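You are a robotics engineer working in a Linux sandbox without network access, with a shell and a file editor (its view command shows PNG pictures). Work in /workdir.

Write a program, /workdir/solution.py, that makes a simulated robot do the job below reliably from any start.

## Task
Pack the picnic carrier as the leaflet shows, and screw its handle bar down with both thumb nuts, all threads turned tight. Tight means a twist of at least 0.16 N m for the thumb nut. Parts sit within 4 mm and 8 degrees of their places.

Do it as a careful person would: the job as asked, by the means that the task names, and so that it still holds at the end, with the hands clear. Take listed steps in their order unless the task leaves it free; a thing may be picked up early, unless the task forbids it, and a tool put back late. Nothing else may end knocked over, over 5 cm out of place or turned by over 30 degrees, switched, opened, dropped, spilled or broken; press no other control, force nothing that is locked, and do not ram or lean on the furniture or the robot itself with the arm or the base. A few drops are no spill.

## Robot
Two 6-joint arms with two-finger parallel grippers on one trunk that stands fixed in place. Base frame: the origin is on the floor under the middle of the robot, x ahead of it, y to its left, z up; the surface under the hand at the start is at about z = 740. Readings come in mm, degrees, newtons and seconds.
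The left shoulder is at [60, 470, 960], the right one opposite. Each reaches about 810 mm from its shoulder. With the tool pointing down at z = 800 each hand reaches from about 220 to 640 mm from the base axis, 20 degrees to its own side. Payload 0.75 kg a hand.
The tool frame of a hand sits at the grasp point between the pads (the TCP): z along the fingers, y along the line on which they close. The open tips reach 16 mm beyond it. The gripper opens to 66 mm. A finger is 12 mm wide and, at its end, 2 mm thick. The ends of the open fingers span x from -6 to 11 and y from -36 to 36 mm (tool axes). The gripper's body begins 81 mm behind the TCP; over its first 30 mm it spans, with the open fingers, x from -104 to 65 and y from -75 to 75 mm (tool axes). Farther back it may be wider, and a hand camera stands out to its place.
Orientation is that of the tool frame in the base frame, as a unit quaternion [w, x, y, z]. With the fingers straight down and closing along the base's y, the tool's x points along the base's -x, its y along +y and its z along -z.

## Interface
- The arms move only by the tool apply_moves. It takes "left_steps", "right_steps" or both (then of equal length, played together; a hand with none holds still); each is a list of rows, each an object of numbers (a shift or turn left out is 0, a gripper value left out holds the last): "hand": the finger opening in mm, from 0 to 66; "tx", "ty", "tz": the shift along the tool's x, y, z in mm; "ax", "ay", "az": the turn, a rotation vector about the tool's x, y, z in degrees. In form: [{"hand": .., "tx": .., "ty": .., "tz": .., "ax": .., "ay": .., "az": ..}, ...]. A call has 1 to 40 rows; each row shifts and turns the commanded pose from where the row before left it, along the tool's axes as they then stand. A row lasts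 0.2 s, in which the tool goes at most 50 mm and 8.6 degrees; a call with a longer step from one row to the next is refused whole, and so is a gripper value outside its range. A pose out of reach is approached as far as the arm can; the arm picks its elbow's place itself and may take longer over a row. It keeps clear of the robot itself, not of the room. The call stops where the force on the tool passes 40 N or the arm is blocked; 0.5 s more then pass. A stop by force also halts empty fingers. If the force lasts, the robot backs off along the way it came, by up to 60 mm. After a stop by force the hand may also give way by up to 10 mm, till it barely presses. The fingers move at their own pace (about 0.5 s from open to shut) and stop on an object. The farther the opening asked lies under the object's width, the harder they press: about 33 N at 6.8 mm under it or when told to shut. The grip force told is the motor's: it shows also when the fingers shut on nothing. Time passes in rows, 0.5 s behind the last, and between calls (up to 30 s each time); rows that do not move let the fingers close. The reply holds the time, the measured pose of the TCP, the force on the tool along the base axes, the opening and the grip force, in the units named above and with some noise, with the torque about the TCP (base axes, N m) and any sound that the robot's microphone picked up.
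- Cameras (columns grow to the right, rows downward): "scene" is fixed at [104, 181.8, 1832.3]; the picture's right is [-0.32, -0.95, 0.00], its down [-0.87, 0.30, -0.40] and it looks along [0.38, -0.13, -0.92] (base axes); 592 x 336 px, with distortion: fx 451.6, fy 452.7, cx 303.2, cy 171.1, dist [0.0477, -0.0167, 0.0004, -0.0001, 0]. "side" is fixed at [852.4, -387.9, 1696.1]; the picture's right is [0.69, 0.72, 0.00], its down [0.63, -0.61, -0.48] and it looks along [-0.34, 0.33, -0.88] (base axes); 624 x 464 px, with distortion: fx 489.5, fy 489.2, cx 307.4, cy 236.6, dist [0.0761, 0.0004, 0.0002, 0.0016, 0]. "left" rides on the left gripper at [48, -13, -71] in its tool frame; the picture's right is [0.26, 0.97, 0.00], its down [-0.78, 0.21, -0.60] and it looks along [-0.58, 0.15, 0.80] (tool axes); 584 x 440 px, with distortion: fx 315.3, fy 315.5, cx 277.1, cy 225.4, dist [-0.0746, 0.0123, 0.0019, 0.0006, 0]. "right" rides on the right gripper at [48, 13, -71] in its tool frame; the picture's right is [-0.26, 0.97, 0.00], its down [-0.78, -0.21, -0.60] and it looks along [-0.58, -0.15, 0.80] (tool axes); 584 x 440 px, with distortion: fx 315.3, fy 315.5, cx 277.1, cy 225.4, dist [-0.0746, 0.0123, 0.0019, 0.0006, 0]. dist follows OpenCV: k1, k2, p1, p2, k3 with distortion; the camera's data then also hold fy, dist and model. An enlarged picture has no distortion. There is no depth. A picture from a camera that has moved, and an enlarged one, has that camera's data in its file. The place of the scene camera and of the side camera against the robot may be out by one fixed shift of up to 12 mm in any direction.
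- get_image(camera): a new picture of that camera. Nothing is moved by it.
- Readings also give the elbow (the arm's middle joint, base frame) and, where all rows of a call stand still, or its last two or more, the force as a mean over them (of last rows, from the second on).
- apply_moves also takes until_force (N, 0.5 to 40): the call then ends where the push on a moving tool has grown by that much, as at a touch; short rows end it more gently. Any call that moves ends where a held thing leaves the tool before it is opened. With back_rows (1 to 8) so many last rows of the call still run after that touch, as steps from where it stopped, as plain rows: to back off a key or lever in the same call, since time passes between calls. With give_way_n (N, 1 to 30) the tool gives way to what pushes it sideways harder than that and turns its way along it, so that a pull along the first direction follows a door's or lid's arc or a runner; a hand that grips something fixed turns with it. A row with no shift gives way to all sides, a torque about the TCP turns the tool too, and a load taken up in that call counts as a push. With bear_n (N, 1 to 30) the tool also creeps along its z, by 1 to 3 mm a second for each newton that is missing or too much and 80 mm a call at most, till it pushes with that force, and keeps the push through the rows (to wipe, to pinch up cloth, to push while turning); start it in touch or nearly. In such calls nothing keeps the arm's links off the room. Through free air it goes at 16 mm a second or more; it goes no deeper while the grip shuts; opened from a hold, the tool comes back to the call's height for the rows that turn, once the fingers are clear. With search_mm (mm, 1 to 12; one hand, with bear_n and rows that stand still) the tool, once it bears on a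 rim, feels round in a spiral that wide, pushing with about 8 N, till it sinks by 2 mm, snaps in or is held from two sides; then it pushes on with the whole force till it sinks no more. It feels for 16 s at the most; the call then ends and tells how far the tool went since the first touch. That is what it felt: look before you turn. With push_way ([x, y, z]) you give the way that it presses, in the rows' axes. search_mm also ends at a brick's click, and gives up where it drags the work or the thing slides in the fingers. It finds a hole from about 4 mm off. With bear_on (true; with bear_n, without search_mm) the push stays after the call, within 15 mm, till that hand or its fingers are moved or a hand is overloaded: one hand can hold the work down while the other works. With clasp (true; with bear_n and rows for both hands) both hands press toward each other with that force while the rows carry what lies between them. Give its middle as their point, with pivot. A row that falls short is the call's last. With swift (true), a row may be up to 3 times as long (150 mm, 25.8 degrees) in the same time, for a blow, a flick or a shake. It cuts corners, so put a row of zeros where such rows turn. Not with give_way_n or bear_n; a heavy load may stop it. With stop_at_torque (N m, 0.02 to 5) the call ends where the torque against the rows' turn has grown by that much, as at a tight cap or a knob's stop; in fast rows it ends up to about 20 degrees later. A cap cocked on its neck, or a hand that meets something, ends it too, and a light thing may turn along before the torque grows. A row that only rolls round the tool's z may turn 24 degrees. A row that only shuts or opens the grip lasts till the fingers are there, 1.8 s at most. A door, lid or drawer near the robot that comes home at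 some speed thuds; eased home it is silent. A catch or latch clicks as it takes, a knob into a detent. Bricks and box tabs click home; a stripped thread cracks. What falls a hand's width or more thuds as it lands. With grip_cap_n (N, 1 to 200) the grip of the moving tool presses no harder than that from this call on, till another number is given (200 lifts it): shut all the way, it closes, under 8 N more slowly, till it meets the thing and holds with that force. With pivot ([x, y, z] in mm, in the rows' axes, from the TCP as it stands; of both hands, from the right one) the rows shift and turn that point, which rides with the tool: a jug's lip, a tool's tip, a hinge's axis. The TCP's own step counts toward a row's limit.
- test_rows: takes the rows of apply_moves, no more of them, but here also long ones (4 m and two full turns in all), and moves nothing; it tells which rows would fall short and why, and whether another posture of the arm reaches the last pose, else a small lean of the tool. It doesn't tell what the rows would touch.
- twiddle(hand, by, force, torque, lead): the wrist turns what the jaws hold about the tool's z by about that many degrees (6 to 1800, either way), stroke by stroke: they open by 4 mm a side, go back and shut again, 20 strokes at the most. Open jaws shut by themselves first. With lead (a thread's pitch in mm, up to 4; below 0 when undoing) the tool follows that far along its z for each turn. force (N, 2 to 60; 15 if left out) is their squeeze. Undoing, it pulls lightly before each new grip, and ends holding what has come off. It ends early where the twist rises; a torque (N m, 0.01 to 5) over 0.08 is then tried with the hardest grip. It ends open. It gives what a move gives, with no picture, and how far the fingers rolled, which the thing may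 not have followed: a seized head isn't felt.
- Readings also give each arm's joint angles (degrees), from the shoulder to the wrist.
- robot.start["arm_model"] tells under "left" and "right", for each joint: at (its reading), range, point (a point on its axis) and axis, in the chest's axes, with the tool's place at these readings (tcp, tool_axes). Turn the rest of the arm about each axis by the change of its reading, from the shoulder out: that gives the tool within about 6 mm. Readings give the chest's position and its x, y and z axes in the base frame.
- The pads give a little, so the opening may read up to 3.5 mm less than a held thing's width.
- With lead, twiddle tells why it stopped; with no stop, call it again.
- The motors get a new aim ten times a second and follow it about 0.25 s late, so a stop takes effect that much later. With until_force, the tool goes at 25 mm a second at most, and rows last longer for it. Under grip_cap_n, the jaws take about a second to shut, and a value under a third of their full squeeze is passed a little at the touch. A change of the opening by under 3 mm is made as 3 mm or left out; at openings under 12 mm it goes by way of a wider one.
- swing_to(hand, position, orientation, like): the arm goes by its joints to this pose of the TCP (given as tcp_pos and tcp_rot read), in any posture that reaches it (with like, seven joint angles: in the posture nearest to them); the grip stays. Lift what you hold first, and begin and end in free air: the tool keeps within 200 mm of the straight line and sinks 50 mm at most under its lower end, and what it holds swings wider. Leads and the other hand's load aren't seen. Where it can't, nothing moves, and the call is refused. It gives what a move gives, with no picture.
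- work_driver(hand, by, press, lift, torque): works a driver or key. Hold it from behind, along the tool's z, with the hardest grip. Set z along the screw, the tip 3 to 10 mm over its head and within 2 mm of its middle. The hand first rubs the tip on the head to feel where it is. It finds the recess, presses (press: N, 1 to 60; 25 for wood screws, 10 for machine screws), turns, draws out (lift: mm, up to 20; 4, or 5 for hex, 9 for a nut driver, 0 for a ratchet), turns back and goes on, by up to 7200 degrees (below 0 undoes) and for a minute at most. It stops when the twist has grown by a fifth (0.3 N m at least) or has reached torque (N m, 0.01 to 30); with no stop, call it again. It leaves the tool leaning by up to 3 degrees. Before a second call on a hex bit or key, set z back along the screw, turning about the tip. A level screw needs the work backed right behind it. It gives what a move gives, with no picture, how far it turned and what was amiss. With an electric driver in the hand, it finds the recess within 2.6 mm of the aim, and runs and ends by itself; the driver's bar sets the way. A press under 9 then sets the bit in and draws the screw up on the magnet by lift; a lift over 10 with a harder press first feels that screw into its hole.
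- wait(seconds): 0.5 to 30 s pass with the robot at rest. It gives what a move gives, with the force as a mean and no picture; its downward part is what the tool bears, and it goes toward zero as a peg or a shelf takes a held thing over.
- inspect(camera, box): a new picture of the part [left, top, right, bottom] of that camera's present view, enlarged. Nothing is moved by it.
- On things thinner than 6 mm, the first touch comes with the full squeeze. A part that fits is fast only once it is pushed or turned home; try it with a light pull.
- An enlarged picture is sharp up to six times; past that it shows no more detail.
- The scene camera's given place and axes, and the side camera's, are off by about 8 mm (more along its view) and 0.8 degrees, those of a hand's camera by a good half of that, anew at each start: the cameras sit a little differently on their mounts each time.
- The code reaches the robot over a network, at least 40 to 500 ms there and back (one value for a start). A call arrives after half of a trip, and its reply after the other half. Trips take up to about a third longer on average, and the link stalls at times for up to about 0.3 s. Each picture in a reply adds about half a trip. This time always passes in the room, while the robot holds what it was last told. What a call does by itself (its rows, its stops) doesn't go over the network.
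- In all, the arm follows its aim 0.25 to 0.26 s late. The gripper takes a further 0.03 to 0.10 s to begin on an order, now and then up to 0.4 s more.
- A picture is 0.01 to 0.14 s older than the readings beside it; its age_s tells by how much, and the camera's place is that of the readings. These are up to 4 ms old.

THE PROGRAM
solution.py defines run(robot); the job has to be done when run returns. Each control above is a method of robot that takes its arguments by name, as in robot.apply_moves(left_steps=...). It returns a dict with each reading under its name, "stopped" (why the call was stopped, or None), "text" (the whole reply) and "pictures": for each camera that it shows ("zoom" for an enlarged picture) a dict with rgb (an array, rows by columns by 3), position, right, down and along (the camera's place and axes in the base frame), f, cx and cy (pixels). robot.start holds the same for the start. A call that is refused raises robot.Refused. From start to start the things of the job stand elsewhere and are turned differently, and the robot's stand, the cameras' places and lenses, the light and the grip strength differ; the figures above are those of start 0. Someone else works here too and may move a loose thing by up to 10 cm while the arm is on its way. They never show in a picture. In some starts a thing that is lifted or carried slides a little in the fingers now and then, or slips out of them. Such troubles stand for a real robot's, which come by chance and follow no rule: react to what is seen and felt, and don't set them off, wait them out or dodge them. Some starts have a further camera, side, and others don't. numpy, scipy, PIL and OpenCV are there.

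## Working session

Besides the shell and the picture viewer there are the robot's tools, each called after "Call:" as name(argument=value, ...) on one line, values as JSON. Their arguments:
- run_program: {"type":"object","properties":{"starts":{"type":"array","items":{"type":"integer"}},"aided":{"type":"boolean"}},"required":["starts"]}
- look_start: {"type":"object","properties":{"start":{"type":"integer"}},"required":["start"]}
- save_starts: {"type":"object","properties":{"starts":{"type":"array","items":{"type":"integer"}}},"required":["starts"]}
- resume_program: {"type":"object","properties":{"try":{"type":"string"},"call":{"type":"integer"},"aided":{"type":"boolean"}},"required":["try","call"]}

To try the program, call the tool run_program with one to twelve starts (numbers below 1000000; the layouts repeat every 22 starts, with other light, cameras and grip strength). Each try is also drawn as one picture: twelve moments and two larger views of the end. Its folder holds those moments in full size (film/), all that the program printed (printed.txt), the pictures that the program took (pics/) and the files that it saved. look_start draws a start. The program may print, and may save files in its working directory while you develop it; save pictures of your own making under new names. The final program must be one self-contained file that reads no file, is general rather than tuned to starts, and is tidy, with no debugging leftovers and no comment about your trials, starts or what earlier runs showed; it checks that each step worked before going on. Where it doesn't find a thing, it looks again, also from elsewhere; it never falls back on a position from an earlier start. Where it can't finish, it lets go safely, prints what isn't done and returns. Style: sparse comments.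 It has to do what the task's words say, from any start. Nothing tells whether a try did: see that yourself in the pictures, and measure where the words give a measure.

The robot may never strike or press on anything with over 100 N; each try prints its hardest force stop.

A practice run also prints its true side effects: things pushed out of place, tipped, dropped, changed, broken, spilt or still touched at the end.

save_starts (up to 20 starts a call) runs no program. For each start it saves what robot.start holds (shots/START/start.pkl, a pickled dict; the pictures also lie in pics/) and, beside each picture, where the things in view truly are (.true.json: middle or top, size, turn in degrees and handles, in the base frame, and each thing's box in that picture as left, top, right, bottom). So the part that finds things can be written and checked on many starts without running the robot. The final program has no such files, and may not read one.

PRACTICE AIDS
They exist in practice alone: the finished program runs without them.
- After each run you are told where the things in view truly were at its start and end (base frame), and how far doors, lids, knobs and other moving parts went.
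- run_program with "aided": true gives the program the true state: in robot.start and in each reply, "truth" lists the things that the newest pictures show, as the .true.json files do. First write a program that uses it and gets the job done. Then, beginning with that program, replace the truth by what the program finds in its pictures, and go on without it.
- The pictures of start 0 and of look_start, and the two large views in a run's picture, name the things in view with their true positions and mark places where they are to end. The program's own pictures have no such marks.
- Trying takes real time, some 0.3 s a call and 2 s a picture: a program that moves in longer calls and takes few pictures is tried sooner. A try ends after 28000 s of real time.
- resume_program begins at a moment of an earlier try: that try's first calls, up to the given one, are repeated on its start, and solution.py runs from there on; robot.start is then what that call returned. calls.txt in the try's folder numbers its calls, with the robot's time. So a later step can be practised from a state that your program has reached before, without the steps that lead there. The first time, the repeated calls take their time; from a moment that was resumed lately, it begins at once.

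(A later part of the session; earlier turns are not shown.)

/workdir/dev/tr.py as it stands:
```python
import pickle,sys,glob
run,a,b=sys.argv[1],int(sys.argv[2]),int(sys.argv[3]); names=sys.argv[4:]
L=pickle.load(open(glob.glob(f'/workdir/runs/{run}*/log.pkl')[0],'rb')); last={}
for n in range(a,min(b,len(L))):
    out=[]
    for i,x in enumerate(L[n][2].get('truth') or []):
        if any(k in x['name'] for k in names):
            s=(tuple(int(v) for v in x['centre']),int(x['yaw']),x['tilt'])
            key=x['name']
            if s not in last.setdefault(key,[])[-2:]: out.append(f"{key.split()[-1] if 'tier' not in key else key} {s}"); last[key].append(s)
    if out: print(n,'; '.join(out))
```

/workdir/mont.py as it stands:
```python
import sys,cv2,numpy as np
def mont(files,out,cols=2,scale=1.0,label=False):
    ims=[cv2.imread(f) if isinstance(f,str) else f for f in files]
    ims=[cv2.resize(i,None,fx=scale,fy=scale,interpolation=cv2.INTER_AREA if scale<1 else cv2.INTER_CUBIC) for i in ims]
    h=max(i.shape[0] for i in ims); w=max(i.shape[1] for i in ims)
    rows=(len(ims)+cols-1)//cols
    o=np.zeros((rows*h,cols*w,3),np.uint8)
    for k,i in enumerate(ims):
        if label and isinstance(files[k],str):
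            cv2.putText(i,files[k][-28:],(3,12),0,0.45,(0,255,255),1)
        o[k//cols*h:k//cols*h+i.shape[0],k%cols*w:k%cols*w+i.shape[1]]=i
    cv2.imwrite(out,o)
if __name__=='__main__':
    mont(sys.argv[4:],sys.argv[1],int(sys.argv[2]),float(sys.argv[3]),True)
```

```bash
cd /workdir && cat src/g_cell.py
```

```text
class Cell:
    """The arms, the things, and how they are found and moved about."""

    def __init__(self, robot):
        self.robot = robot
        self.arms = [Arm(robot, side) for side in ('left', 'right')]
        for arm in self.arms:
            arm.both = self.arms
        self.frame, self.leaflet = Thing('frame'), Thing('leaflet')
        self.parts = [Thing(name) for name, seats in STEPS for _ in seats]
        self.calibration, self.desk = Calibration(self.arms), DESK
        self.cameras = {name: View(picture) for name, picture in robot.start['pictures'].items() if name in ('scene', 'side')}

    def things(self, *but):
        return [thing for thing in [self.frame, self.leaflet] + self.parts if thing.T is not None and thing not in but]

    def points(self, *but):
        return np.vstack([TRUNK] + [thing.crown for thing in self.things(*but) if not thing.lost])

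    def packed(self):
        return [part for part in self.parts if part.seat is not None]

    def carrier(self):
        return Group([(self.frame.shape, np.eye(4))] + [(part.shape, part.seat) for part in self.packed()])

    def set_frame(self, T):
        self.frame.T = T
        for part in self.packed():
            part.T = T @ part.seat

    def travel(self, arm, T, gap=None, speed=200.0, margin=18.0):
        for other in self.arms:
            if other is not arm and not other.parked:
                self.park(other)
        self.go(arm, within_reach(arm, T[None])[0], gap, speed, margin)

    def go(self, arm, q, gap=None, speed=200.0, margin=18.0):
        path = route(arm, q, self.points(arm.load), max(gap or 0, arm.gap), margin)
        arm.follow(timed(arm, path, speed), gap)

    def park(self, arm):
        """Rest the hand by the robot, where it hides least from the scene camera."""
        side, desk = np.sign(arm.shoulder[1]), grid((250, -600), (700, 600), 25)
        rests = [pose((80, side * 225, 1130), spin(2, roll - side * 85.0) @ spin(1, 180.0)) for roll in (0, 50, -50, 100, -100)]
        rest = max(rests, key=lambda T: self.cameras['scene'].unhidden(desk, [(Shape(HAND), T, 10.0)]).sum())
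        self.go(arm, arm.joints(rest), None if arm.load else 66, 300.0, 30.0)
        arm.parked = True

    def park_both(self):
        for arm in self.arms:
            if not arm.parked:
                self.park(arm)

    def furnish(self, view, *but):
        """The view with the known things in it."""
        view = copy.copy(view)
        view.bodies = view.bodies + [(thing.shape, thing.T, 1.0) for thing in self.things(*but) if not thing.lost
                                     and view.inside(view.pixels(put(thing.T, thing.hull.corners)), -60).any()]
        return view

    def fixed_view(self, camera, box=None):
        view = photograph(self.robot, camera, box)
        view.T, view.bodies = self.cameras[camera].T, [body for arm in self.arms for body in bodies_of(arm)]
        return view

    def register(self, views, doubt):
        """Correct the pose that the views share, so that they show the carrier where it is known to be."""
        sights = [(self.furnish(view, self.frame, *self.packed()), self.carrier()) for view in views]
        start = locate(*sights[0], self.frame.T, 35, doubt, (-1.5, 0, 1.5)).T if doubt[0] > 10 else self.frame.T
        fit = Fit(sights, start, doubt, self.frame.T, WIDE)
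        trace('register', fit.score, fit.count, offset(fit.T, self.frame.T), show='reg', view=sights[0][0], items=[(sights[0][1], fit.T)]) #D
        if fit.score > 0.3:
            for view in views:
                view.T = self.frame.T @ inv(fit.T) @ view.T
        return fit.score > 0.3

    def overview(self, camera):
        """The table in nine enlarged pictures."""
        self.park_both()
        wide = self.fixed_view(camera)
        box = wide.box_round(np.vstack([grid(*DESK, 20), grid(*DESK, 20) + 120 * Z]))
        size = (box[2:] - box[:2]) * 0.36
        corners = [box[:2] + (box[2:] - box[:2] - size) * [i, j] for i in (0, 0.5, 1) for j in (0, 0.5, 1)]
        view = mosaic(wide, [self.fixed_view(camera, np.r_[corner, corner + size]) for corner in corners])
        if self.calibration.sights and not self.frame.lost:
            self.register([view], np.array([20, 20, 10, 0.6, 0.6, 0.7]))
            self.cameras[camera].T = view.T
        return view

    def outlooks(self, near):
        """Ever more views of the table: the fixed cameras', then the hands'."""
        for camera in sorted(self.cameras):
            yield self.overview(camera)
        for target in [near] + sorted(grid((350, -450), (650, 500), 180), key=lambda p: norm(p - near)):
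            arm = self.arms[int(target[1] < 0)]
            postures = vantages(arm, target)
            if len(postures):
                self.travel(arm, arm.tool(postures[strain(arm, arm.tool(postures)).argmin()]), 66)
                yield arm.look()

    def close_views(self, thing, T):
        """Enlarged hand views of the thing at T, from three sides."""
        middle, views = put(T, Z * thing.height / 2), []
        arm = self.arms[int(middle[1] < 0)]
        tools = arm.tool(vantages(arm, middle))
        ways = unit((tools @ arm.eye)[:, :3, 3] - middle)
        others = Group([(other.shape, other.T) for other in self.things(thing) if not other.lost])
        cost = strain(arm, tools) / 20 + 0.5 * (others.hit(middle + 0 * ways, ways, 3) < np.inf)
        apart = np.full(len(ways), 0.7)
        for _ in range(min(3, len(ways))):
            k = (apart - cost).argmax()
            apart = np.minimum(apart, norm(ways - ways[k], axis=1))
            self.travel(arm, tools[k], 66)
            views.append(arm.look(arm.look().box_round(middle + np.r_[np.eye(3), -np.eye(3)] * (thing.radius + 60))))
        return views

    def is_twin(self, thing, T):
        middle = Z * thing.height / 2
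        return any(norm(put(other.T, middle) - put(T, middle)) < other.radius + 8
                   for other in self.things(thing) if other.name == thing.name and not other.lost)

    def may_stand(self, thing, T):
        """Whether the pose is new: not that of the thing's twin, not found empty before, not on the table within something else."""
        if self.is_twin(thing, T) or any(norm(T[:3, 3] - p) < 12 for p in thing.not_at):
            return False
        foot = np.r_[put(T, Z * thing.height / 2)[:2], TABLE + 8]
        return not (aground(thing.kind, T) and any(other.holds(foot) for other in self.things(thing) if not other.lost))

    def ground(self, thing, spots):
        """The heights at which the thing would be held up over the spots."""
        points, reach = self.points(thing), 0.6 * min(thing.radius, 77)
        return [points[near, 2].max(initial=TABLE) for near in cKDTree(points[:, :2]).query_ball_point(spots[:, :2], reach)]

    def on_table(self, finder, thing, area, doubt, yaws=None):
        """The thing's best fit on the table, or None."""
        fit = finder.find(thing, *area, doubt, yaws, lambda T: self.may_stand(thing, resting(thing.kind, T)))
        if fit:
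            eye, T = finder.view.T[:3, 3], resting(thing.kind, fit.T)
            ray = fit.T[:3, 3] - eye
            fit.T = pose(eye + ray * (T[2, 3] - eye[2]) / ray[2], T[:3, :3])
        return fit

    def study(self, thing, T):
        """The merit and the pose of the thing near T, as close views agree on it."""
        finders, p, starts = [Finder(self.furnish(view, thing)) for view in self.close_views(thing, T)], T[:3, 3], [T]
        for finder in finders:
            for fit in finder.adrift(thing, p - 50, p + 50, functools.partial(self.ground, thing))[:4]:
                starts += [shifted(fit.T, k * unit(fit.T[:3, 3] - finder.view.T[:3, 3])) for k in (-15, 0, 15)]
        fits = [consensus(finders, thing, start) for start in starts]
        merit, T = max((fit for fit in fits if not self.is_twin(thing, fit[1])), key=lambda fit: fit[0], default=(0, T))
        for finder in finders: trace('  study', thing.name, merit, T[:3, 3], tilt_of(T), show='study', view=finder.view, items=[(thing.shape, T)]) #D
        return merit, resting(thing.kind, T) if aground(thing.kind, T) else T

    def track_down(self, finder, thing, fit):
        """The merit and the pose of a part that may have dropped, given its best fit on the table."""
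        p = thing.T[:3, 3]
        others = finder.adrift(thing, p - 140, p + 140, functools.partial(self.ground, thing))
        fits = [fit] * bool(fit) + [other for other in others if other.merit > 0.2 and self.may_stand(thing, other.T)][:1]
        trace('  leads', [(round(float(f.merit), 2), f.T[:3, 3].round().tolist(), round(tilt_of(f.T))) for f in fits]) #D
        for lead in sorted(fits, key=lambda lead: -lead.merit):
            if self.may_stand(thing, lead.T):
                merit, T = self.study(thing, lead.T)
                if merit > 0.17:
                    return 1.0, T
                thing.not_at.append(lead.T[:3, 3])
        return 0, None

    def seek(self, finder, view, thing):
        """The merit and the pose of the thing's best likeness in the view."""
        finder.view = self.furnish(view, thing, *self.packed() * (thing is self.frame))
        doubt = np.array([15, 15, 6, 0.5, 0.5, 6])
        if thing is self.frame and self.packed():
            fit = max((locate(finder.view, self.carrier(), shifted(thing.T, (x, y, 0)), 50, doubt, range(-28, 29, 4))
                       for x in (-70, 0, 70) for y in (-70, 0, 70)), key=lambda fit: fit.score * (fit.count > 200))
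            return fit.score * (fit.score > 0.4 and fit.count > 200), resting('frame', fit.T)
        if thing is self.leaflet:
            fit = self.on_table(finder, thing, ((640, -400), (950, 400)), doubt, range(-12, 13, 3))
        else:
            fit = self.on_table(finder, thing, np.clip(self.desk + [[-110], [110]], *DESK), doubt)
        trace('search', thing.name, fit and fit.merit, fit and fit.T[:3, 3], fit and tilt_of(fit.T)) #D
        if thing.shaken and thing in self.parts:
            return self.track_down(finder, thing, fit)
        return (fit.merit, fit.T) if fit else (0, None)

    def search(self, wanted):
        """Find the lost ones of these things. A doubtful likeness counts only when no view shows a better one."""
        missing = sorted((thing for thing in wanted if thing.lost), key=lambda thing: (thing.kind == 'shaker', -thing.radius))
        near = np.r_[next((thing.T[:2, 3] for thing in missing if thing.T is not None), (450, 0)), TABLE]
        doubtful = []
        for view in self.outlooks(near) if missing else ():
            finder = Finder(view)
            for thing in (thing for thing in missing if thing.lost):
                merit, T = self.seek(finder, view, thing)
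                if merit > 0.32:
                    thing.T, thing.lost = T, False
                elif merit:
                    doubtful.append((merit, thing, T))
            trace('searched', show='search', view=view, items=[(t.shape, t.T) for t in self.things() if not t.lost]) #D
            if not any(thing.lost for thing in missing):
                break
        for _, thing, T in sorted(doubtful, key=lambda sighting: -sighting[0]):
            if thing.lost and self.may_stand(thing, T):
                thing.T, thing.lost = T, False
        self.set_frame(self.frame.T)
        for thing in (thing for thing in missing if thing.lost):
            mishap, thing.not_at = Again if thing.not_at else Trouble, []
            raise mishap(f'the {thing.name} is nowhere to be seen')

    def calibrate(self, count):
        """Look at the frame from several sides with each hand."""
        key, doubt = len(self.calibration.places), np.array([20, 20, 20, 5, 5, 5])
        for arm in self.arms:
            views = []
            for k, q in enumerate(telling_views(arm, self.frame.T, count)):
                self.travel(arm, arm.tool(q), (66, 30, 50)[k % 3], 300.0)
                views.append(arm.look())
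            if key == 0:
                self.calibration.set_mount(arm, find_mount(arm, views))
            earlier = list(self.calibration.sights)
            for _ in range(2):
                self.calibration.sights = list(earlier)
                for view in views:
                    F = self.calibration.places.get(key, self.frame.T)
                    fit = Finder(self.furnish(arm.hang(view), self.frame)).find(
                        self.frame, F[:2, 3] - 90, F[:2, 3] + 90, doubt, yaw_of(F) + np.arange(-9, 10, 3))
                    trace('calib', arm.side, fit and fit.score, fit and offset(fit.T, F), quiet=True) #D
                    if fit and fit.score > 0.4:
                        self.calibration.add(arm, view, fit, key)
                        self.calibration.solve()
            trace('calibrated', arm.side, len(self.calibration.sights) - len(earlier), arm.zero, offset(arm.eye, arm.told_eye)[:3], 'res', np.sqrt(np.mean([offset(arm.tool(q) @ arm.eye @ M, self.calibration.places[k]) ** 2 for b, q, M, w, k in self.calibration.sights if b is arm], 0))) #D
            if len(self.calibration.sights) - len(earlier) < count / 2:
                self.frame.lost = True
                raise Again(f'the {arm.side} hand does not see the frame')
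        self.set_frame(self.calibration.places[key])

    def spot(self, view, thing):
        """Find a loose thing in a hand's view, at or near where it was. False if that place is out of sight."""
        finder, was, p = Finder(self.furnish(view, thing)), thing.T, thing.T[:3, 3]
        radius, doubt = (10, ON_TABLE) if aground(thing.kind, was) else (5, ADRIFT / 8)
        fit = finder.rate(thing, locate(finder.view, thing.shape, was, radius, doubt), True)
        hidden, least = fit.shown < 0.3, 0.13 if thing.shaken else 0.17
        if fit.merit < 0.45 and not hidden:
            other = self.on_table(finder, thing, (p - 125, p + 125), ON_TABLE)
            if other and other.merit > fit.merit and (other.score > 1.25 * fit.score or fit.merit < least):
                fit = other
        trace('spot', thing.name, fit.merit, fit.score, offset(fit.T, thing.T), fit.shown, show='spot', view=finder.view, items=[(thing.shape, fit.T)]) #D
        if fit.merit < least and hidden:
            return False
        if fit.merit < least or abs(tilt_of(fit.T) - tilt_of(was)) > 10:
            thing.lose()
            raise Again(f'the {thing.name} is not as it was')
        T = resting(thing.kind, fit.T) if aground(thing.kind, fit.T) else fit.T
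        spun = yaw_of(inv(was) @ T)
        thing.T, thing.lost = T @ level((0, 0, 0), wrap(spun, thing.shape.period or 1e-6) - spun), False
        return True

    def see_carrier(self, arm, view, again=True):
        """Correct the carrier's pose by a hand's view, if that shows enough of it."""
        sight = self.furnish(view, self.frame, *self.packed()), self.carrier()
        doubt = np.array([3, 3, 1.5, 0.3, 0.3, 1.2])
        fit = Fit([sight], self.frame.T, doubt, resting('frame', self.frame.T), WIDE[2:])
        if fit.count < 90:
            trace('  carrier hidden', fit.score, fit.count, offset(fit.T, self.frame.T)) #D
            return
        variances, ways = np.linalg.eigh(fit.doubt[:2, :2])
        if variances[1] > 0.6 ** 2:
            # Edges that all run one way don't tell how far along them the carrier stands.
            firm = block_diag(ways @ np.diag([9, 0.01]) @ ways.T, np.diag(doubt[2:] ** 2))
            fit = Fit([sight], self.frame.T, firm, resting('frame', self.frame.T), WIDE[2:])
        if fit.score < 0.45:
            other = locate(*sight, resting('frame', self.frame.T), 20, doubt * [4, 4, 1, 1, 1, 3], (-4, -2, 0, 2, 4))
            if other.score * min(other.count / fit.count, 1) > max(fit.score + 0.08 + 20 / fit.count, 0.3):
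                fit = other
        trace('  carrier', fit.score, fit.count, offset(fit.T, self.frame.T), show='carrier', view=sight[0], items=[(sight[1], fit.T)]) #D
        if fit.score > 0.2:
            self.set_frame(fit.T)
        elif again:
            self.see_carrier(arm, arm.look(), False)
        else:
            self.frame.lost = True
            raise Again('the carrier is not where it was')

    def see_load(self, arm):
        """Measure how the load sits in the fingers, where it may have slid. Returns the view and the fit."""
        view, load = arm.look(), arm.load
        T, R, pad = view.tool @ load.held, view.tool[:3, :3], put(view.tool, load.grip.pad)
        L = block_diag(R, R)
        L[:3, 3:] = np.radians(np.cross(R.T, T[:3, 3] - pad)).T
        sight = self.furnish(view, load), load.shape
        fit = Fit([sight], T, L @ np.diag(np.square([0.8, 0.5, 0.7, 1, 1.2, 1])) @ L.T, None, WIDE)
        lean = 4 if load.kind == 'shaker' else 1.5
        first, loose = fit, L @ np.diag(np.square([4, 0.7, 4, lean, 4, lean])) @ L.T
        for enough, swings in ((0.62, range(-24, 25, 6)), (0.4, [s * a for a in range(30, 91, 6) for s in (1, -1)])):
            if fit.score < enough and first.count > 40:
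                swung = [pose(pad, turn(R[:, 1] * a)) @ pose(-pad) @ T for a in swings]
                others = [Fit([sight], start, loose, None, WIDE) for S in swung for _, start in slide(*sight, S, 16, R.T[[0, 2]], 2)]
                # Things slide along the fingers rather than across them, and seldom swing.
                pads = pose(load.grip.pad)
                slips = [np.abs(offset(inv(view.tool) @ other.T @ inv(load.held) @ pads, pads)) for other in others]
                better = [other for other, slip in zip(others, slips) if other.count > 0.6 * first.count
                          and other.score > max(fit.score * (1.1 + min(slip[0] / 15 + slip[4] / 40, 0.35)), 0.36)]
                fit = max(better, key=lambda other: other.count * (other.score - 0.25), default=fit)
        trace('  held', fit.score, fit.count, offset(inv(view.tool) @ fit.T @ load.grip.G @ pose(load.grip.pad), pose(load.grip.pad)), 'gap', arm.gap, show='held', view=sight[0], items=[(load.shape, fit.T)]) #D
        load.T, load.held = fit.T, inv(view.tool) @ fit.T
        return view, fit

    def take(self, arm, thing, grip):
        was = thing.T
        above = was @ grip.G @ pose((15, 0, -85))
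        self.travel(arm, shifted(above, Z * rise_of_hand(above, 66, self.points(), 10)), 66)
        self.spot(arm.look(), thing)
        change = offset(thing.T, was)
        if norm(change[:3]) > 8 or norm(change[3:]) > 5:
            raise Again(f'the {thing.name} stands elsewhere')
        tool, up = thing.T @ grip.G, thing.T[:3, 2] if tilt_of(thing.T) < 45 else Z
        self.travel(arm, shifted(tool, 25 * up), grip.opening, 120.0, 3.0)
        arm.settle(shifted(tool, 25 * up), 1.5, grip.pad, 2)
        near = Finder(self.furnish(arm.look(), thing))
        fit = near.rate(thing, Fit([(near.view, thing.shape)], thing.T, np.array([2, 2, 1, 0.5, 0.5, 1.5]), None, WIDE), True)
        trace('  near', thing.name, fit.merit, fit.score, fit.shown, fit.count, offset(fit.T, thing.T), show='near', view=near.view, items=[(thing.shape, fit.T)]) #D
        if fit.merit < 0.08 * min(fit.shown / 0.6, 1):
            raise Again(f'the {thing.name} is no longer under the hand')
        if thing.kind in ('shaker', 'frame'):
            arm.move(shifted(tool, 5 * up), 40)
            arm.settle(shifted(tool, 5 * up), 0.8, grip.pad)
        arm.move(tool, 30, learn=False)
        if arm.T[2, 3] > tool[2, 3] + 8:
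            raise Again(f'the fingers met something at the {thing.name}')
        if thing is not self.frame:
            arm.settle(tool, 1.0, grip.pad, 5)
        miss = offset(inv(arm.T) @ tool, np.eye(4))
        arm.fingers(0, grip_cap_n=15 if thing.kind in ('cup', 'nut') else 200)
        arm.fingers(0)
        trace('took', thing.name, arm.side, 'tilt', grip.tilt, 'gap', arm.gap, miss, 'q', arm.q.round()) #D
        if not -4 < arm.gap - grip.width < 2.5 or arm.gap < 1.5:
            raise Again(f'the {thing.name} is not in the fingers')
        arm.load, thing.grip, thing.not_at = thing, grip, []
        thing.held = nudged(np.eye(4), miss * [1, 0, 1, 0, 1, 0]) @ inv(grip.G)

    def let_go(self, arm):
        """Open the fingers a little, draw the hand out upwards and open it wide."""
        arm.load = None
        arm.fingers(min(arm.gap + RELEASE + 1, 66))
        start = arm.T
        rise = max(rise_of_hand(start, 66, self.points(), 8), 60)
        path = within_reach(arm, np.array([shifted(start, Z * up) for up in np.linspace(0, rise, 12)]))
        arm.follow(timed(arm, path, 80.0))
        arm.fingers(66)

    def put_down(self, arm, T, grip):
        """Stand the load on the table at T, coming with this grip. If it meets something on the way down, it is left there."""
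        load = arm.load
        T, held = T @ grip.G @ inv(load.grip.G), load.held
        self.travel(arm, shifted(T, 25 * Z) @ inv(held))
        self.see_load(arm)
        tool = T @ inv(load.held)
        if tilt_of(inv(held) @ load.held) > 10 and strain(arm, tool) + tightness(tool, arm.gap + RELEASE, self.points(load)) > 20:
            raise Again(f'the {load.name} has swung in the fingers')
        with contextlib.suppress(Again):
            arm.move(shifted(tool, 6 * Z), 40)
            arm.move(shifted(tool, -3 * Z), 15, learn=False)
            trace('  down', offset(arm.T @ load.held, T)) #D
            arm.move(arm.T, 15, learn=False)
        load.shaken |= not aground(load.kind, shifted(load.T, -5 * Z))
        self.let_go(arm)
        load.T = resting(load.kind, T)
        self.spot(arm.look(), load)

    def shift(self, thing, transfer):
        self.take(transfer.arm, thing, transfer.take)
        self.put_down(transfer.arm, transfer.T, transfer.leave)

    def unload(self, arm):
        """Put the load on the nearest free spot that the grip allows, upright if it can, or else as it hangs."""
        load = arm.load
        points, turns = self.points(load), np.array([level((0, 0, 0), a) for a in range(0, 360, load.shape.period or 15)])
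        for stance in stances(load.kind) + [touching(load.kind, load.T[:3, :3])]:
            spots, cost = free_spots(load, self.desk, points, self.frame.crown, stance)
            tools = spots[:, None] @ turns @ inv(load.held)
            cost = (cost + norm(spots[:, :2, 3] - load.T[:2, 3], axis=1) / 100)[:, None] + strain(arm, tools)
            cost[tools[..., 2, 2] > -0.4] = np.inf
            for k in np.argsort(cost, None)[:300]:
                tool = tools[np.unravel_index(k, cost.shape)]
                if cost.flat[k] < 25 and tightness(tool, load.grip.width + RELEASE, points) < 1:
                    return self.put_down(arm, tool @ load.held, load.grip)
        raise Trouble(f'there is no room to put the {load.name} down')

    def make_room(self, wanted):
        """Move a loose part that hems the wanted one in, or else the nearest that may. False if there is none to move."""
        tree, gaps = cKDTree(wanted.crown[:, :2]), {}
        for part in (part for part in self.parts if part.seat is None and part is not wanted):
            frees = taking_costs(self.arms, wanted, self.things(part)).min() < np.inf
            gaps[part] = tree.query(part.crown[:, :2])[0].min() - part.height - 100 * frees
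        for part in sorted((part for part in gaps if gaps[part] < 30), key=gaps.get):
            points = self.points(part)
            spots, stop_cost = free_spots(part, self.desk, points, self.frame.crown)
            spots = spots[(stop_cost < REGRIP + 2) & (tree.query(spots[:, :2, 3])[0] > part.radius + part.height + 90)]
            transfer = relay(Reach(self.arms, part.kind, part.T, points), Reach(self.arms, part.kind, spots, points))
            if transfer.arm:
                self.shift(part, transfer)
                return True
        return False

    def advance(self, part, transfer):
        if transfer.arm:
            self.shift(part, transfer)
        elif not self.make_room(part):
            raise Trouble(f'no grip takes the {part.name} where it is')

    def put_right(self, part):
        """Stand a part that has dropped on the bare table again, turning it upright a quarter turn at a time."""
        for _ in range(8):
            fallen = bool(tilt_of(part.T) > 45)
            if not fallen and aground(part.kind, part.T):
                return
            points, kind = self.points(part), 'fallen ' * fallen + part.kind
            (spots, cost), (beds, stop_cost) = (free_spots(part, self.desk, points, self.frame.crown, stances(part.kind)[k])
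                                                for k in (0, int(fallen)))
            source, target, between = (Reach(self.arms, kind, poses, points) for poses in (part.T, spots, beds))
            target.add(cost - REGRIP + norm(spots[:, :2, 3] - part.T[:2, 3], axis=1) / 150)
            transfer = relay(source, target, [between] * 2, stop_cost)
            trace('put right', part.name, tilt_of(part.T), transfer.cost, transfer.stops, transfer.arm and transfer.take.tilt) #D
            self.advance(part, transfer)
        raise Trouble(f'the {part.name} can not be stood up')

    def clear_hand(self, arm):
        if arm.load and arm.load is not self.frame:
            arm.move(shifted(arm.T, 25 * Z), 40, learn=False)
        elif arm.load or rise_of_hand(arm.T, 66, self.points(), 5):
            self.let_go(arm)
        arm.sync()
        if arm.load:
            self.unload(arm)

    def recover(self):
        """Get the hands empty and clear, find what is lost and stand up what has fallen."""
        for arm in self.arms:
            if not arm.parked:
                self.clear_hand(arm)
        self.search([self.frame])
        if self.calibration.sights:
            self.search([self.leaflet] + self.parts)
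            for part in sorted(self.parts, key=lambda part: -part.T[2, 3]):
                if part.seat is None:
                    self.put_right(part)

    def persist(self, action, *arguments):
        """Do the action, starting it over after each mishap."""
        for attempt in range(12):
            try:
                if attempt:
                    self.recover()
                return action(*arguments)
            except (Again, ValueError, cv2.error, self.robot.Refused) as mishap:
                reason = str(mishap)
                if not isinstance(mishap, Again): traceback.print_exc(file=OUT()); print('BUG', repr(mishap)) #D
                trace('AGAIN', reason) #D
        raise Trouble(reason)

    def withdraw(self):
        """Put down whatever is held and take the hands away, as far as that can be done."""
        for arm, _ in itertools.product(self.arms, range(3)):
            with contextlib.suppress(Again, Trouble, self.robot.Refused):
                if not arm.parked:
                    self.clear_hand(arm)
                    self.park(arm)
```

```bash
cd /workdir && awk '$1>=160 && $1<=440' runs/043_start70/trace.txt | cut -c1-200 | grep -v '^\S* *\(cal\|reg\)' | head -150
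```

```text
160   aligned [-0.22 -0.08  5.19  0.19 -0.04 -0.05]
161   wiggled -1.80 [-0.26 -1.13  0.39 -0.3   0.05 -0.24]
163   held 0.64 181 [-0.72 -0.68 -1.93  1.8  -0.4  -0.11] gap 4.30
163   carrier 0.51 294 [ 0.05 -0.25 -0.3  -0.02  0.    0.03]
163   bottom [ 0.42  0.79  1.24  0.57 -0.73 -0.37]
167   centred [-0.72  0.95  4.73  0.04  0.19 -0.38]
171   carrier 0.64 347 [-0.07  0.47  0.15  0.04 -0.1  -0.02]
171 RESULT green tier 0.33 0.48 [ 0.52  0.78  1.43  0.05 -2.02 -0.24]
182 EXAMINED green tier 0.51 [-3.21  0.65  2.1   0.21  2.54 -0.02]
182 EXAMINED green tier 0.51 [-3.21  0.65  2.1   0.21  2.54 -0.02]
182 EXAMINED green tier 0.51 [-3.21  0.65  2.1   0.21  2.54 -0.02]
182 AGAIN the green tier does not sit right
183 put right green tier 2.52 3.20 0 0.00
185 spot green tier 0.49 0.69 [ 0.27 -0.18 -0.17  0.11  0.37 -0.16] 0.88
187   near green tier 0.37 0.64 0.73 429 [ 0.02  0.33 -0.02  0.25 -0.06  0.06]
190 took green tier right tilt 0.00 gap 4.30 [ 0.4  -0.43  1.26 -0.03  0.39  0.38] q [57. 57. 59. -4. 63. -2.]
192   held 0.50 225 [-0.63 -0.27  1.31  1.47 -0.21  0.11] gap 4.70
194   down [ 0.49  1.64 -0.27  0.06 -0.22  0.02]
199 spot green tier 0.13 0.25 [-6.66  4.05  0.   -0.   -0.01 -1.51] 0.83
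199 AGAIN the green tier is not as it was
211 search green tier None None None
211   leads [(0.54, [421.0, -270.0, 766.0], 22)]
220   study green tier 0.52 [ 421.27 -271.36  762.53] 21.44
220   study green tier 0.52 [ 421.27 -271.36  762.53] 21.44
220   study green tier 0.52 [ 421.27 -271.36  762.53] 21.44
220 searched
220 put right green tier 21.44 2.34 0 0.00
222 spot green tier 0.51 0.68 [ 0.31 -0.13 -0.63  0.09  0.42  0.01] 0.86
224   near green tier 0.39 0.60 0.73 428 [ 0.24  0.03  0.23 -0.1  -0.29 -0.11]
228 took green tier right tilt 0.00 gap 4.30 [ 0.38  0.93 -0.2   0.17 -0.06 -0.11] q [ 27.  33. 103.  28.  31.   6.]
230   held 0.62 221 [ 0.05  0.13 -0.99  1.88  0.18  0.36] gap 4.70
232   down [ 1.11  2.4  -0.22  0.18 -0.48  0.1 ]
237 spot green tier 0.22 0.40 [ -17.52    4.8     0.     -0.     -0.   -178.86] 0.84
237 fetch green tier 0.87 0 [397.34 -65.39]
239   carrier 0.77 763 [ 0.05 -0.49  0.25  0.07 -0.04 -0.09]
241 spot green tier 0.14 0.23 [ 3.84 -0.55 -0.02  0.   -0.02 -0.36] 0.86
244   near green tier 0.11 0.22 0.67 351 [ 0.97  1.24  0.03 -0.11 -0.06  1.11]
247 took green tier right tilt 10.00 gap 10.90 [-0.45 -0.43 -0.29 -0.05 -0.15  0.37] q [ 32.  34. 109.  14.  32. -73.]
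247 AGAIN the green tier is not in the fingers
248 fetch green tier 0.86 0 [397.35 -65.97]
250   carrier 0.77 770 [ 0.06 -0.2   0.2  -0.01 -0.03 -0.01]
252 spot green tier 0.11 0.21 [-1.56  5.34  0.01  0.    0.    0.69] 0.86
252 AGAIN the green tier is not as it was
264 search green tier None None None
264   leads [(0.43, [419.0, -255.0, 763.0], 23)]
273   study green tier 0.49 [ 421.54 -255.39  762.09] 26.96
273   study green tier 0.49 [ 421.54 -255.39  762.09] 26.96
273   study green tier 0.49 [ 421.54 -255.39  762.09] 26.96
273 searched
273 put right green tier 26.96 2.93 0 0.00
275 spot green tier 0.45 0.65 [ 0.05 -0.32 -0.4   0.02 -0.17  0.07] 0.79
278   near green tier 0.37 0.61 0.62 313 [ 0.05  0.07  0.06  0.09  0.12 -0.03]
281 took green tier right tilt 0.00 gap 4.30 [-0.64 -0.01 -0.18 -0.    0.2  -0.26] q [ 37.  33. 104. -40.  25. -20.]
283   held 0.48 236 [-1.2   0.14 -0.83 -0.71  0.56  0.27] gap 4.30
285   down [ 8.02 -5.7   6.71 -0.02 -1.09 -0.82]
290 spot green tier 0.08 0.16 [ 7.03 -3.71 -0.03 -0.   -0.   -1.94] 0.75
290 AGAIN the green tier is not as it was
302 search green tier None None None
302   leads [(0.53, [432.0, -257.0, 764.0], 25)]
311   study green tier 0.50 [ 432.34 -257.17  760.19] 24.62
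311   study green tier 0.50 [ 432.34 -257.17  760.19] 24.62
311   study green tier 0.50 [ 432.34 -257.17  760.19] 24.62
311 searched
311 put right green tier 24.62 2.45 0 10.00
314 spot green tier 0.43 0.60 [ 0.14 -0.4   0.12  0.17 -0.24 -0.31] 0.88
316   near green tier 0.35 0.59 0.71 371 [-0.01 -0.12  0.4  -0.1   0.2   0.21]
319 took green tier right tilt 10.00 gap 4.30 [ 0.7  -0.29 -0.24  0.15  0.06 -0.13] q [ 19.  44.  85.  18.  45. 100.]
321   held 0.55 188 [ 0.78  0.08 -0.18  2.51 -1.55  0.09] gap 4.70
323   down [ 3.8   4.52  5.1   0.93 -1.08 -0.09]
328 spot green tier 0.08 0.17 [10.61  3.13 -0.02 -0.   -0.   -0.75] 0.87
328 AGAIN the green tier is not as it was
340 search green tier None None None
340   leads [(0.54, [434.0, -254.0, 763.0], 24)]
350   study green tier 0.55 [ 434.41 -254.9   759.42] 23.86
350   study green tier 0.55 [ 434.41 -254.9   759.42] 23.86
350   study green tier 0.55 [ 434.41 -254.9   759.42] 23.86
350 searched
350 put right green tier 23.86 2.44 0 0.00
352 spot green tier 0.45 0.71 [ 0.16 -0.18  0.34 -0.66 -0.09 -0.07] 0.79
355   near green tier 0.29 0.59 0.64 345 [0.09 0.29 0.44 0.14 0.12 0.09]
359 took green tier right tilt 0.00 gap 4.30 [-0.71  0.21 -0.61 -0.04  0.06 -0.11] q [ 17.  45.  86.  30.  45. -93.]
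361   held 0.47 231 [-0.85  0.08 -1.04 -0.6  -1.91 -0.21] gap 4.70
363   down [ 6.46  1.82  5.25  0.52 -1.23  0.02]
368 spot green tier 0.08 0.16 [ 5.36 -1.43 -0.01 -0.   -0.   -0.42] 0.76
368 AGAIN the green tier is not as it was
380 search green tier None None None
380   leads [(0.55, [430.0, -249.0, 763.0], 23)]
389   study green tier 0.52 [ 429.93 -249.8   759.02] 22.60
389   study green tier 0.52 [ 429.93 -249.8   759.02] 22.60
389   study green tier 0.52 [ 429.93 -249.8   759.02] 22.60
389 searched
389 put right green tier 22.60 2.39 0 0.00
391 spot green tier 0.44 0.72 [-0.02  0.12  0.17 -0.31 -0.2  -0.12] 0.80
393   near green tier 0.29 0.58 0.63 332 [ 0.18 -0.    0.16  0.08  0.11  0.05]
396 took green tier right tilt 0.00 gap 4.30 [-0.96  0.15  0.01 -0.16 -0.31  0.11] q [ 18.  45.  86.  28.  45. -92.]
398   held 0.44 229 [-0.28  0.09  0.23 -0.2  -4.68 -0.26] gap 4.70
400   down [ 4.65  1.85  5.71  0.26 -0.99  0.12]
405 spot green tier 0.11 0.21 [ 5.   -1.21 -0.01  0.    0.   -2.12] 0.74
405 AGAIN the green tier is not as it was
417 search green tier None None None
417   leads [(0.52, [428.0, -248.0, 761.0], 21)]
426   study green tier 0.53 [ 428.49 -248.72  757.41] 20.61
426   study green tier 0.53 [ 428.49 -248.72  757.41] 20.61
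426   study green tier 0.53 [ 428.49 -248.72  757.41] 20.61
426 searched
426 put right green tier 20.61 2.32 0 0.00
428 spot green tier 0.44 0.72 [-0.12 -0.63  0.18 -0.38 -0.13 -0.02] 0.79
430   near green tier 0.29 0.59 0.61 320 [0.06 0.22 0.33 0.07 0.15 0.06]
433 took green tier right tilt 0.00 gap 4.30 [-0.72  0.6  -0.17 -0.21 -0.13  0.2 ] q [ 19.  45.  86.  25.  45. -89.]
435   held 0.48 230 [-0.52  0.07 -0.15  0.23 -5.59  0.1 ] gap 4.70
437   down [ 0.21  4.25 -4.14  0.18 -0.28  0.12]
```

```bash
cd /workdir && ls runs/043_start70 | head -30; ls runs/043_start70/o02[012]*; awk '$1<=160' runs/043_start70/trace.txt | cut -c1-170 | grep -v 'calib\|register' | head -80
```

```text
calls.txt
cp0056.pkl
cp0141.pkl
cp0237.pkl
cp0248.pkl
cp0442.pkl
cp0482.pkl
cp0507.pkl
cp0546.pkl
cp0589.pkl
cp0629.pkl
cp0660.pkl
cp0684.pkl
cp0709.pkl
cp0722.pkl
cp0746.pkl
cp0793.pkl
cp0826.pkl
cp0848.pkl
cp0961.pkl
film
film.png
log.pkl
o0014_1search.jpg
o0046_2reg.jpg
o0046_3search.jpg
o0056_4reg.jpg
o0056_5search.jpg
o0058_6spot.jpg
o0060_7near.jpg
runs/043_start70/o0211_2reg.jpg
runs/043_start70/o0220_3study.jpg
runs/043_start70/o0220_4study.jpg
runs/043_start70/o0220_5study.jpg
runs/043_start70/o0220_6search.jpg
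runs/043_start70/o0222_7spot.jpg
runs/043_start70/o0224_8near.jpg
14 search leaflet 0.67 [762.81 -63.07 740.  ] 0.00
14 search frame 0.69 [405.57  -7.17 740.  ] 0.00
14 searched
46 search leaflet 0.51 [742.15 -60.88 740.  ] 0.00
46 search bar 0.81 [ 492.52 -519.39  740.  ] 0.00
46 search green tier 0.59 [570.6  337.99 740.  ] 0.00
46 search white tier 0.75 [352.87 352.39 740.  ] 0.00
46 search pink tier 0.69 [524.76 173.46 740.  ] 0.00
46 search lid 0.52 [326.21 168.6  740.  ] 0.00
46 search divider 0.70 [ 309.49 -343.45  740.  ] 0.00
46 search flask 0.49 [ 556.06 -198.79  740.  ] 0.00
46 search flask 0.37 [ 319.6  -183.25  740.  ] 0.00
46 search cup 0.52 [ 435.59 -248.76  740.  ] 0.00
46 search cup None None None
46 search nut 0.57 [ 413.91 -157.02  740.  ] 0.00
46 search nut 0.49 [ 236.57 -136.53  740.  ] 0.00
46 search shaker 0.56 [ 403.03 -350.81  740.  ] 0.00
46 searched
56 search cup 0.59 [582.89 -21.61 740.  ] 0.00
56 searched
56 station [388.6   -9.06] 178.53 -> [360. -40.] 150.00
56 clear nut 5.41 [ 413.91 -157.02] -> [ 515. -320.]
58 spot nut 0.31 0.61 [-0.42  0.92 -0.    0.   -0.    0.  ] 1.01
60   near nut 0.30 0.60 1.00 124 [ 0.18  0.26  0.04 -0.   -0.01  0.  ]
66 took nut right tilt 0.00 gap 26.10 [ 0.57 -0.01 -0.33  0.34  0.06  0.13] q [  42.   52.   77.   -1.   50. -107.]
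68   held 0.44 135 [ 0.58 -0.1  -0.38 -0.11  0.18 -0.  ] gap 26.10
70   down [ 1.54  0.5   0.2   0.19 -0.46 -0.01]
75 spot nut 0.40 0.58 [ 1.6   0.    0.02 -0.   -0.    0.  ] 0.97
75 clear nut 10.38 [ 236.57 -136.53] -> [ 605. -380.]
77 spot nut 0.54 0.58 [-0.59  1.08 -0.01  0.   -0.   -0.  ] 1.00
79   near nut 0.47 0.54 0.99 122 [0.14 0.2  0.27 0.01 0.   0.  ]
82 took nut right tilt 10.00 gap 25.70 [ 0.21  0.76 -0.05  0.09  0.34  0.24] q [  59.   43.   96.    8.   47. -143.]
84   held 0.51 127 [-0.26 -0.05 -1.8  -0.1   0.22  0.02] gap 25.70
86   down [ 1.82  0.5   1.54 -0.14 -0.48  0.31]
91 spot nut 0.33 0.44 [ 2.35  0.07  0.04  0.    0.   -0.  ] 1.03
91 carry right 0 24 0.11
93 spot frame 0.51 0.73 [ 0.36  0.15  1.23  0.06 -0.06  0.  ] 0.72
95   near frame 0.32 0.65 0.55 699 [-0.11  0.5   1.71  0.22  0.08 -0.03]
99 took frame right tilt 0.00 gap 4.70 [ 0.2  -0.65  3.59  0.07  0.06  0.07] q [ 56.  69.  41.  -1.  69. -32.]
103   lifted 20 [-3.87 -5.59  4.02 -1.42  1.09 -0.05]
105   carried [ 1.74  3.85 -0.    0.   -0.   -0.03] [-0.61  0.32 12.86 -0.66  0.6  -0.21] 4.70
110 spot frame 0.47 0.74 [ 0.41 -0.11  0.87  0.03 -0.11  0.04] 0.73
110 clear cup 11.73 [582.89 -21.61] -> [ 365. -560.]
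112 spot cup 0.46 0.61 [-0.65  0.63  0.01 -0.   -0.    0.  ] 1.00
115   near cup 0.54 0.78 1.00 199 [ 0.3   0.25  1.    0.03 -0.03  0.  ]
118 took cup right tilt 42.00 gap 39.80 [-0.94 -0.72  0.32 -0.11  0.04  0.42] q [ 36.  73.  44.  35.  27. 129.]
120   held 0.62 240 [-0.82 -0.06 -0.56  0.08  0.16  0.08] gap 39.80
122   down [-0.49  0.15  1.61  0.37  0.1   0.26]
127 spot cup 0.41 0.61 [-1.24  0.48  0.18 -0.    0.    0.01] 0.98
141 fetch green tier 1.16 0 [397.34 -65.59]
144   carrier 0.73 734 [-0.37  0.41  0.8  -0.06  0.03  0.05]
146 spot green tier 0.49 0.68 [-0.    0.44  0.51  0.04  0.01 -0.23] 0.86
148   near green tier 0.45 0.71 0.54 354 [-0.16  0.44  0.56  0.24  0.01  0.23]
152 took green tier left tilt 10.00 gap 4.30 [-0.17  0.54 -0.18 -0.16  0.09 -0.1 ] q [-18.  49.  79.  -6.  43.  52.]
154   held 0.53 184 [-0.57 -0.03 -0.18  0.64 -0.54  0.11] gap 4.30
154   carrier 0.88 195 [ 0.05 -0.31 -0.7   0.16 -0.    0.02]
157   held 0.62 183 [-0.55 -0.13 -0.33  0.79 -0.27 -0.09] gap 4.30
157   carrier 0.53 311 [ 0.3  -0.18  0.9  -0.14  0.13 -0.01]
160   aligned [-0.22 -0.08  5.19  0.19 -0.04 -0.05]
```

```bash
cd /workdir && python3 mont.py /tmp/m.jpg 2 0.8 runs/043_start70/o0056_5search.jpg runs/043_start70/o0220_6search.jpg runs/043_start70/o0199*.jpg runs/043_start70/o0220_3study.jpg; python3 dev/tr.py 043_start70 0 260 cup 'green' | head -40
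```

```text
0 green tier ((578, 336, 763), 119, 0); cup ((588, -22, 754), 172, 0); cup ((440, -249, 754), -87, 0)
117 cup ((587, -22, 755), 172, 0)
119 cup ((369, -559, 777), -99, 0); cup ((440, -249, 754), -87, 0)
120 cup ((369, -559, 777), -99, 1)
121 cup ((368, -560, 758), -99, 0); cup ((440, -249, 754), -87, 0)
122 cup ((368, -559, 754), -99, 0)
153 green tier ((399, -67, 965), 59, 4)
154 green tier ((399, -67, 964), 59, 4)
155 green tier ((404, -67, 798), 59, 1)
156 green tier ((402, -65, 787), 60, 1)
158 green tier ((404, -63, 782), 59, 1)
159 green tier ((404, -65, 783), 59, 1)
160 green tier ((403, -66, 783), 59, 0)
161 green tier ((403, -67, 779), 59, 0)
162 green tier ((404, -67, 778), 59, 0)
165 green tier ((403, -67, 778), 59, 0)
166 green tier ((403, -67, 779), 59, 1)
167 green tier ((404, -68, 781), 59, 1)
168 green tier ((405, -68, 780), 59, 2)
191 green tier ((430, -260, 792), 90, 2)
193 green tier ((430, -259, 791), 90, 17); cup ((445, -247, 754), -87, 0)
194 green tier ((427, -260, 790), 90, 27); cup ((446, -247, 754), -87, 0)
195 cup ((368, -559, 754), -99, 0)
196 green tier ((421, -278, 784), 88, 19)
197 green tier ((423, -280, 783), 88, 21)
229 green tier ((430, -261, 792), 179, 2)
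231 green tier ((431, -257, 790), 180, 17); cup ((452, -243, 754), -87, 0)
232 green tier ((429, -258, 787), 179, 26)
233 cup ((453, -243, 754), -87, 0)
234 green tier ((425, -260, 785), 179, 24); cup ((368, -559, 754), -99, 0)
235 green tier ((417, -256, 782), -179, 28)
246 green tier ((416, -256, 782), 180, 27)
```

View /tmp/m.jpg

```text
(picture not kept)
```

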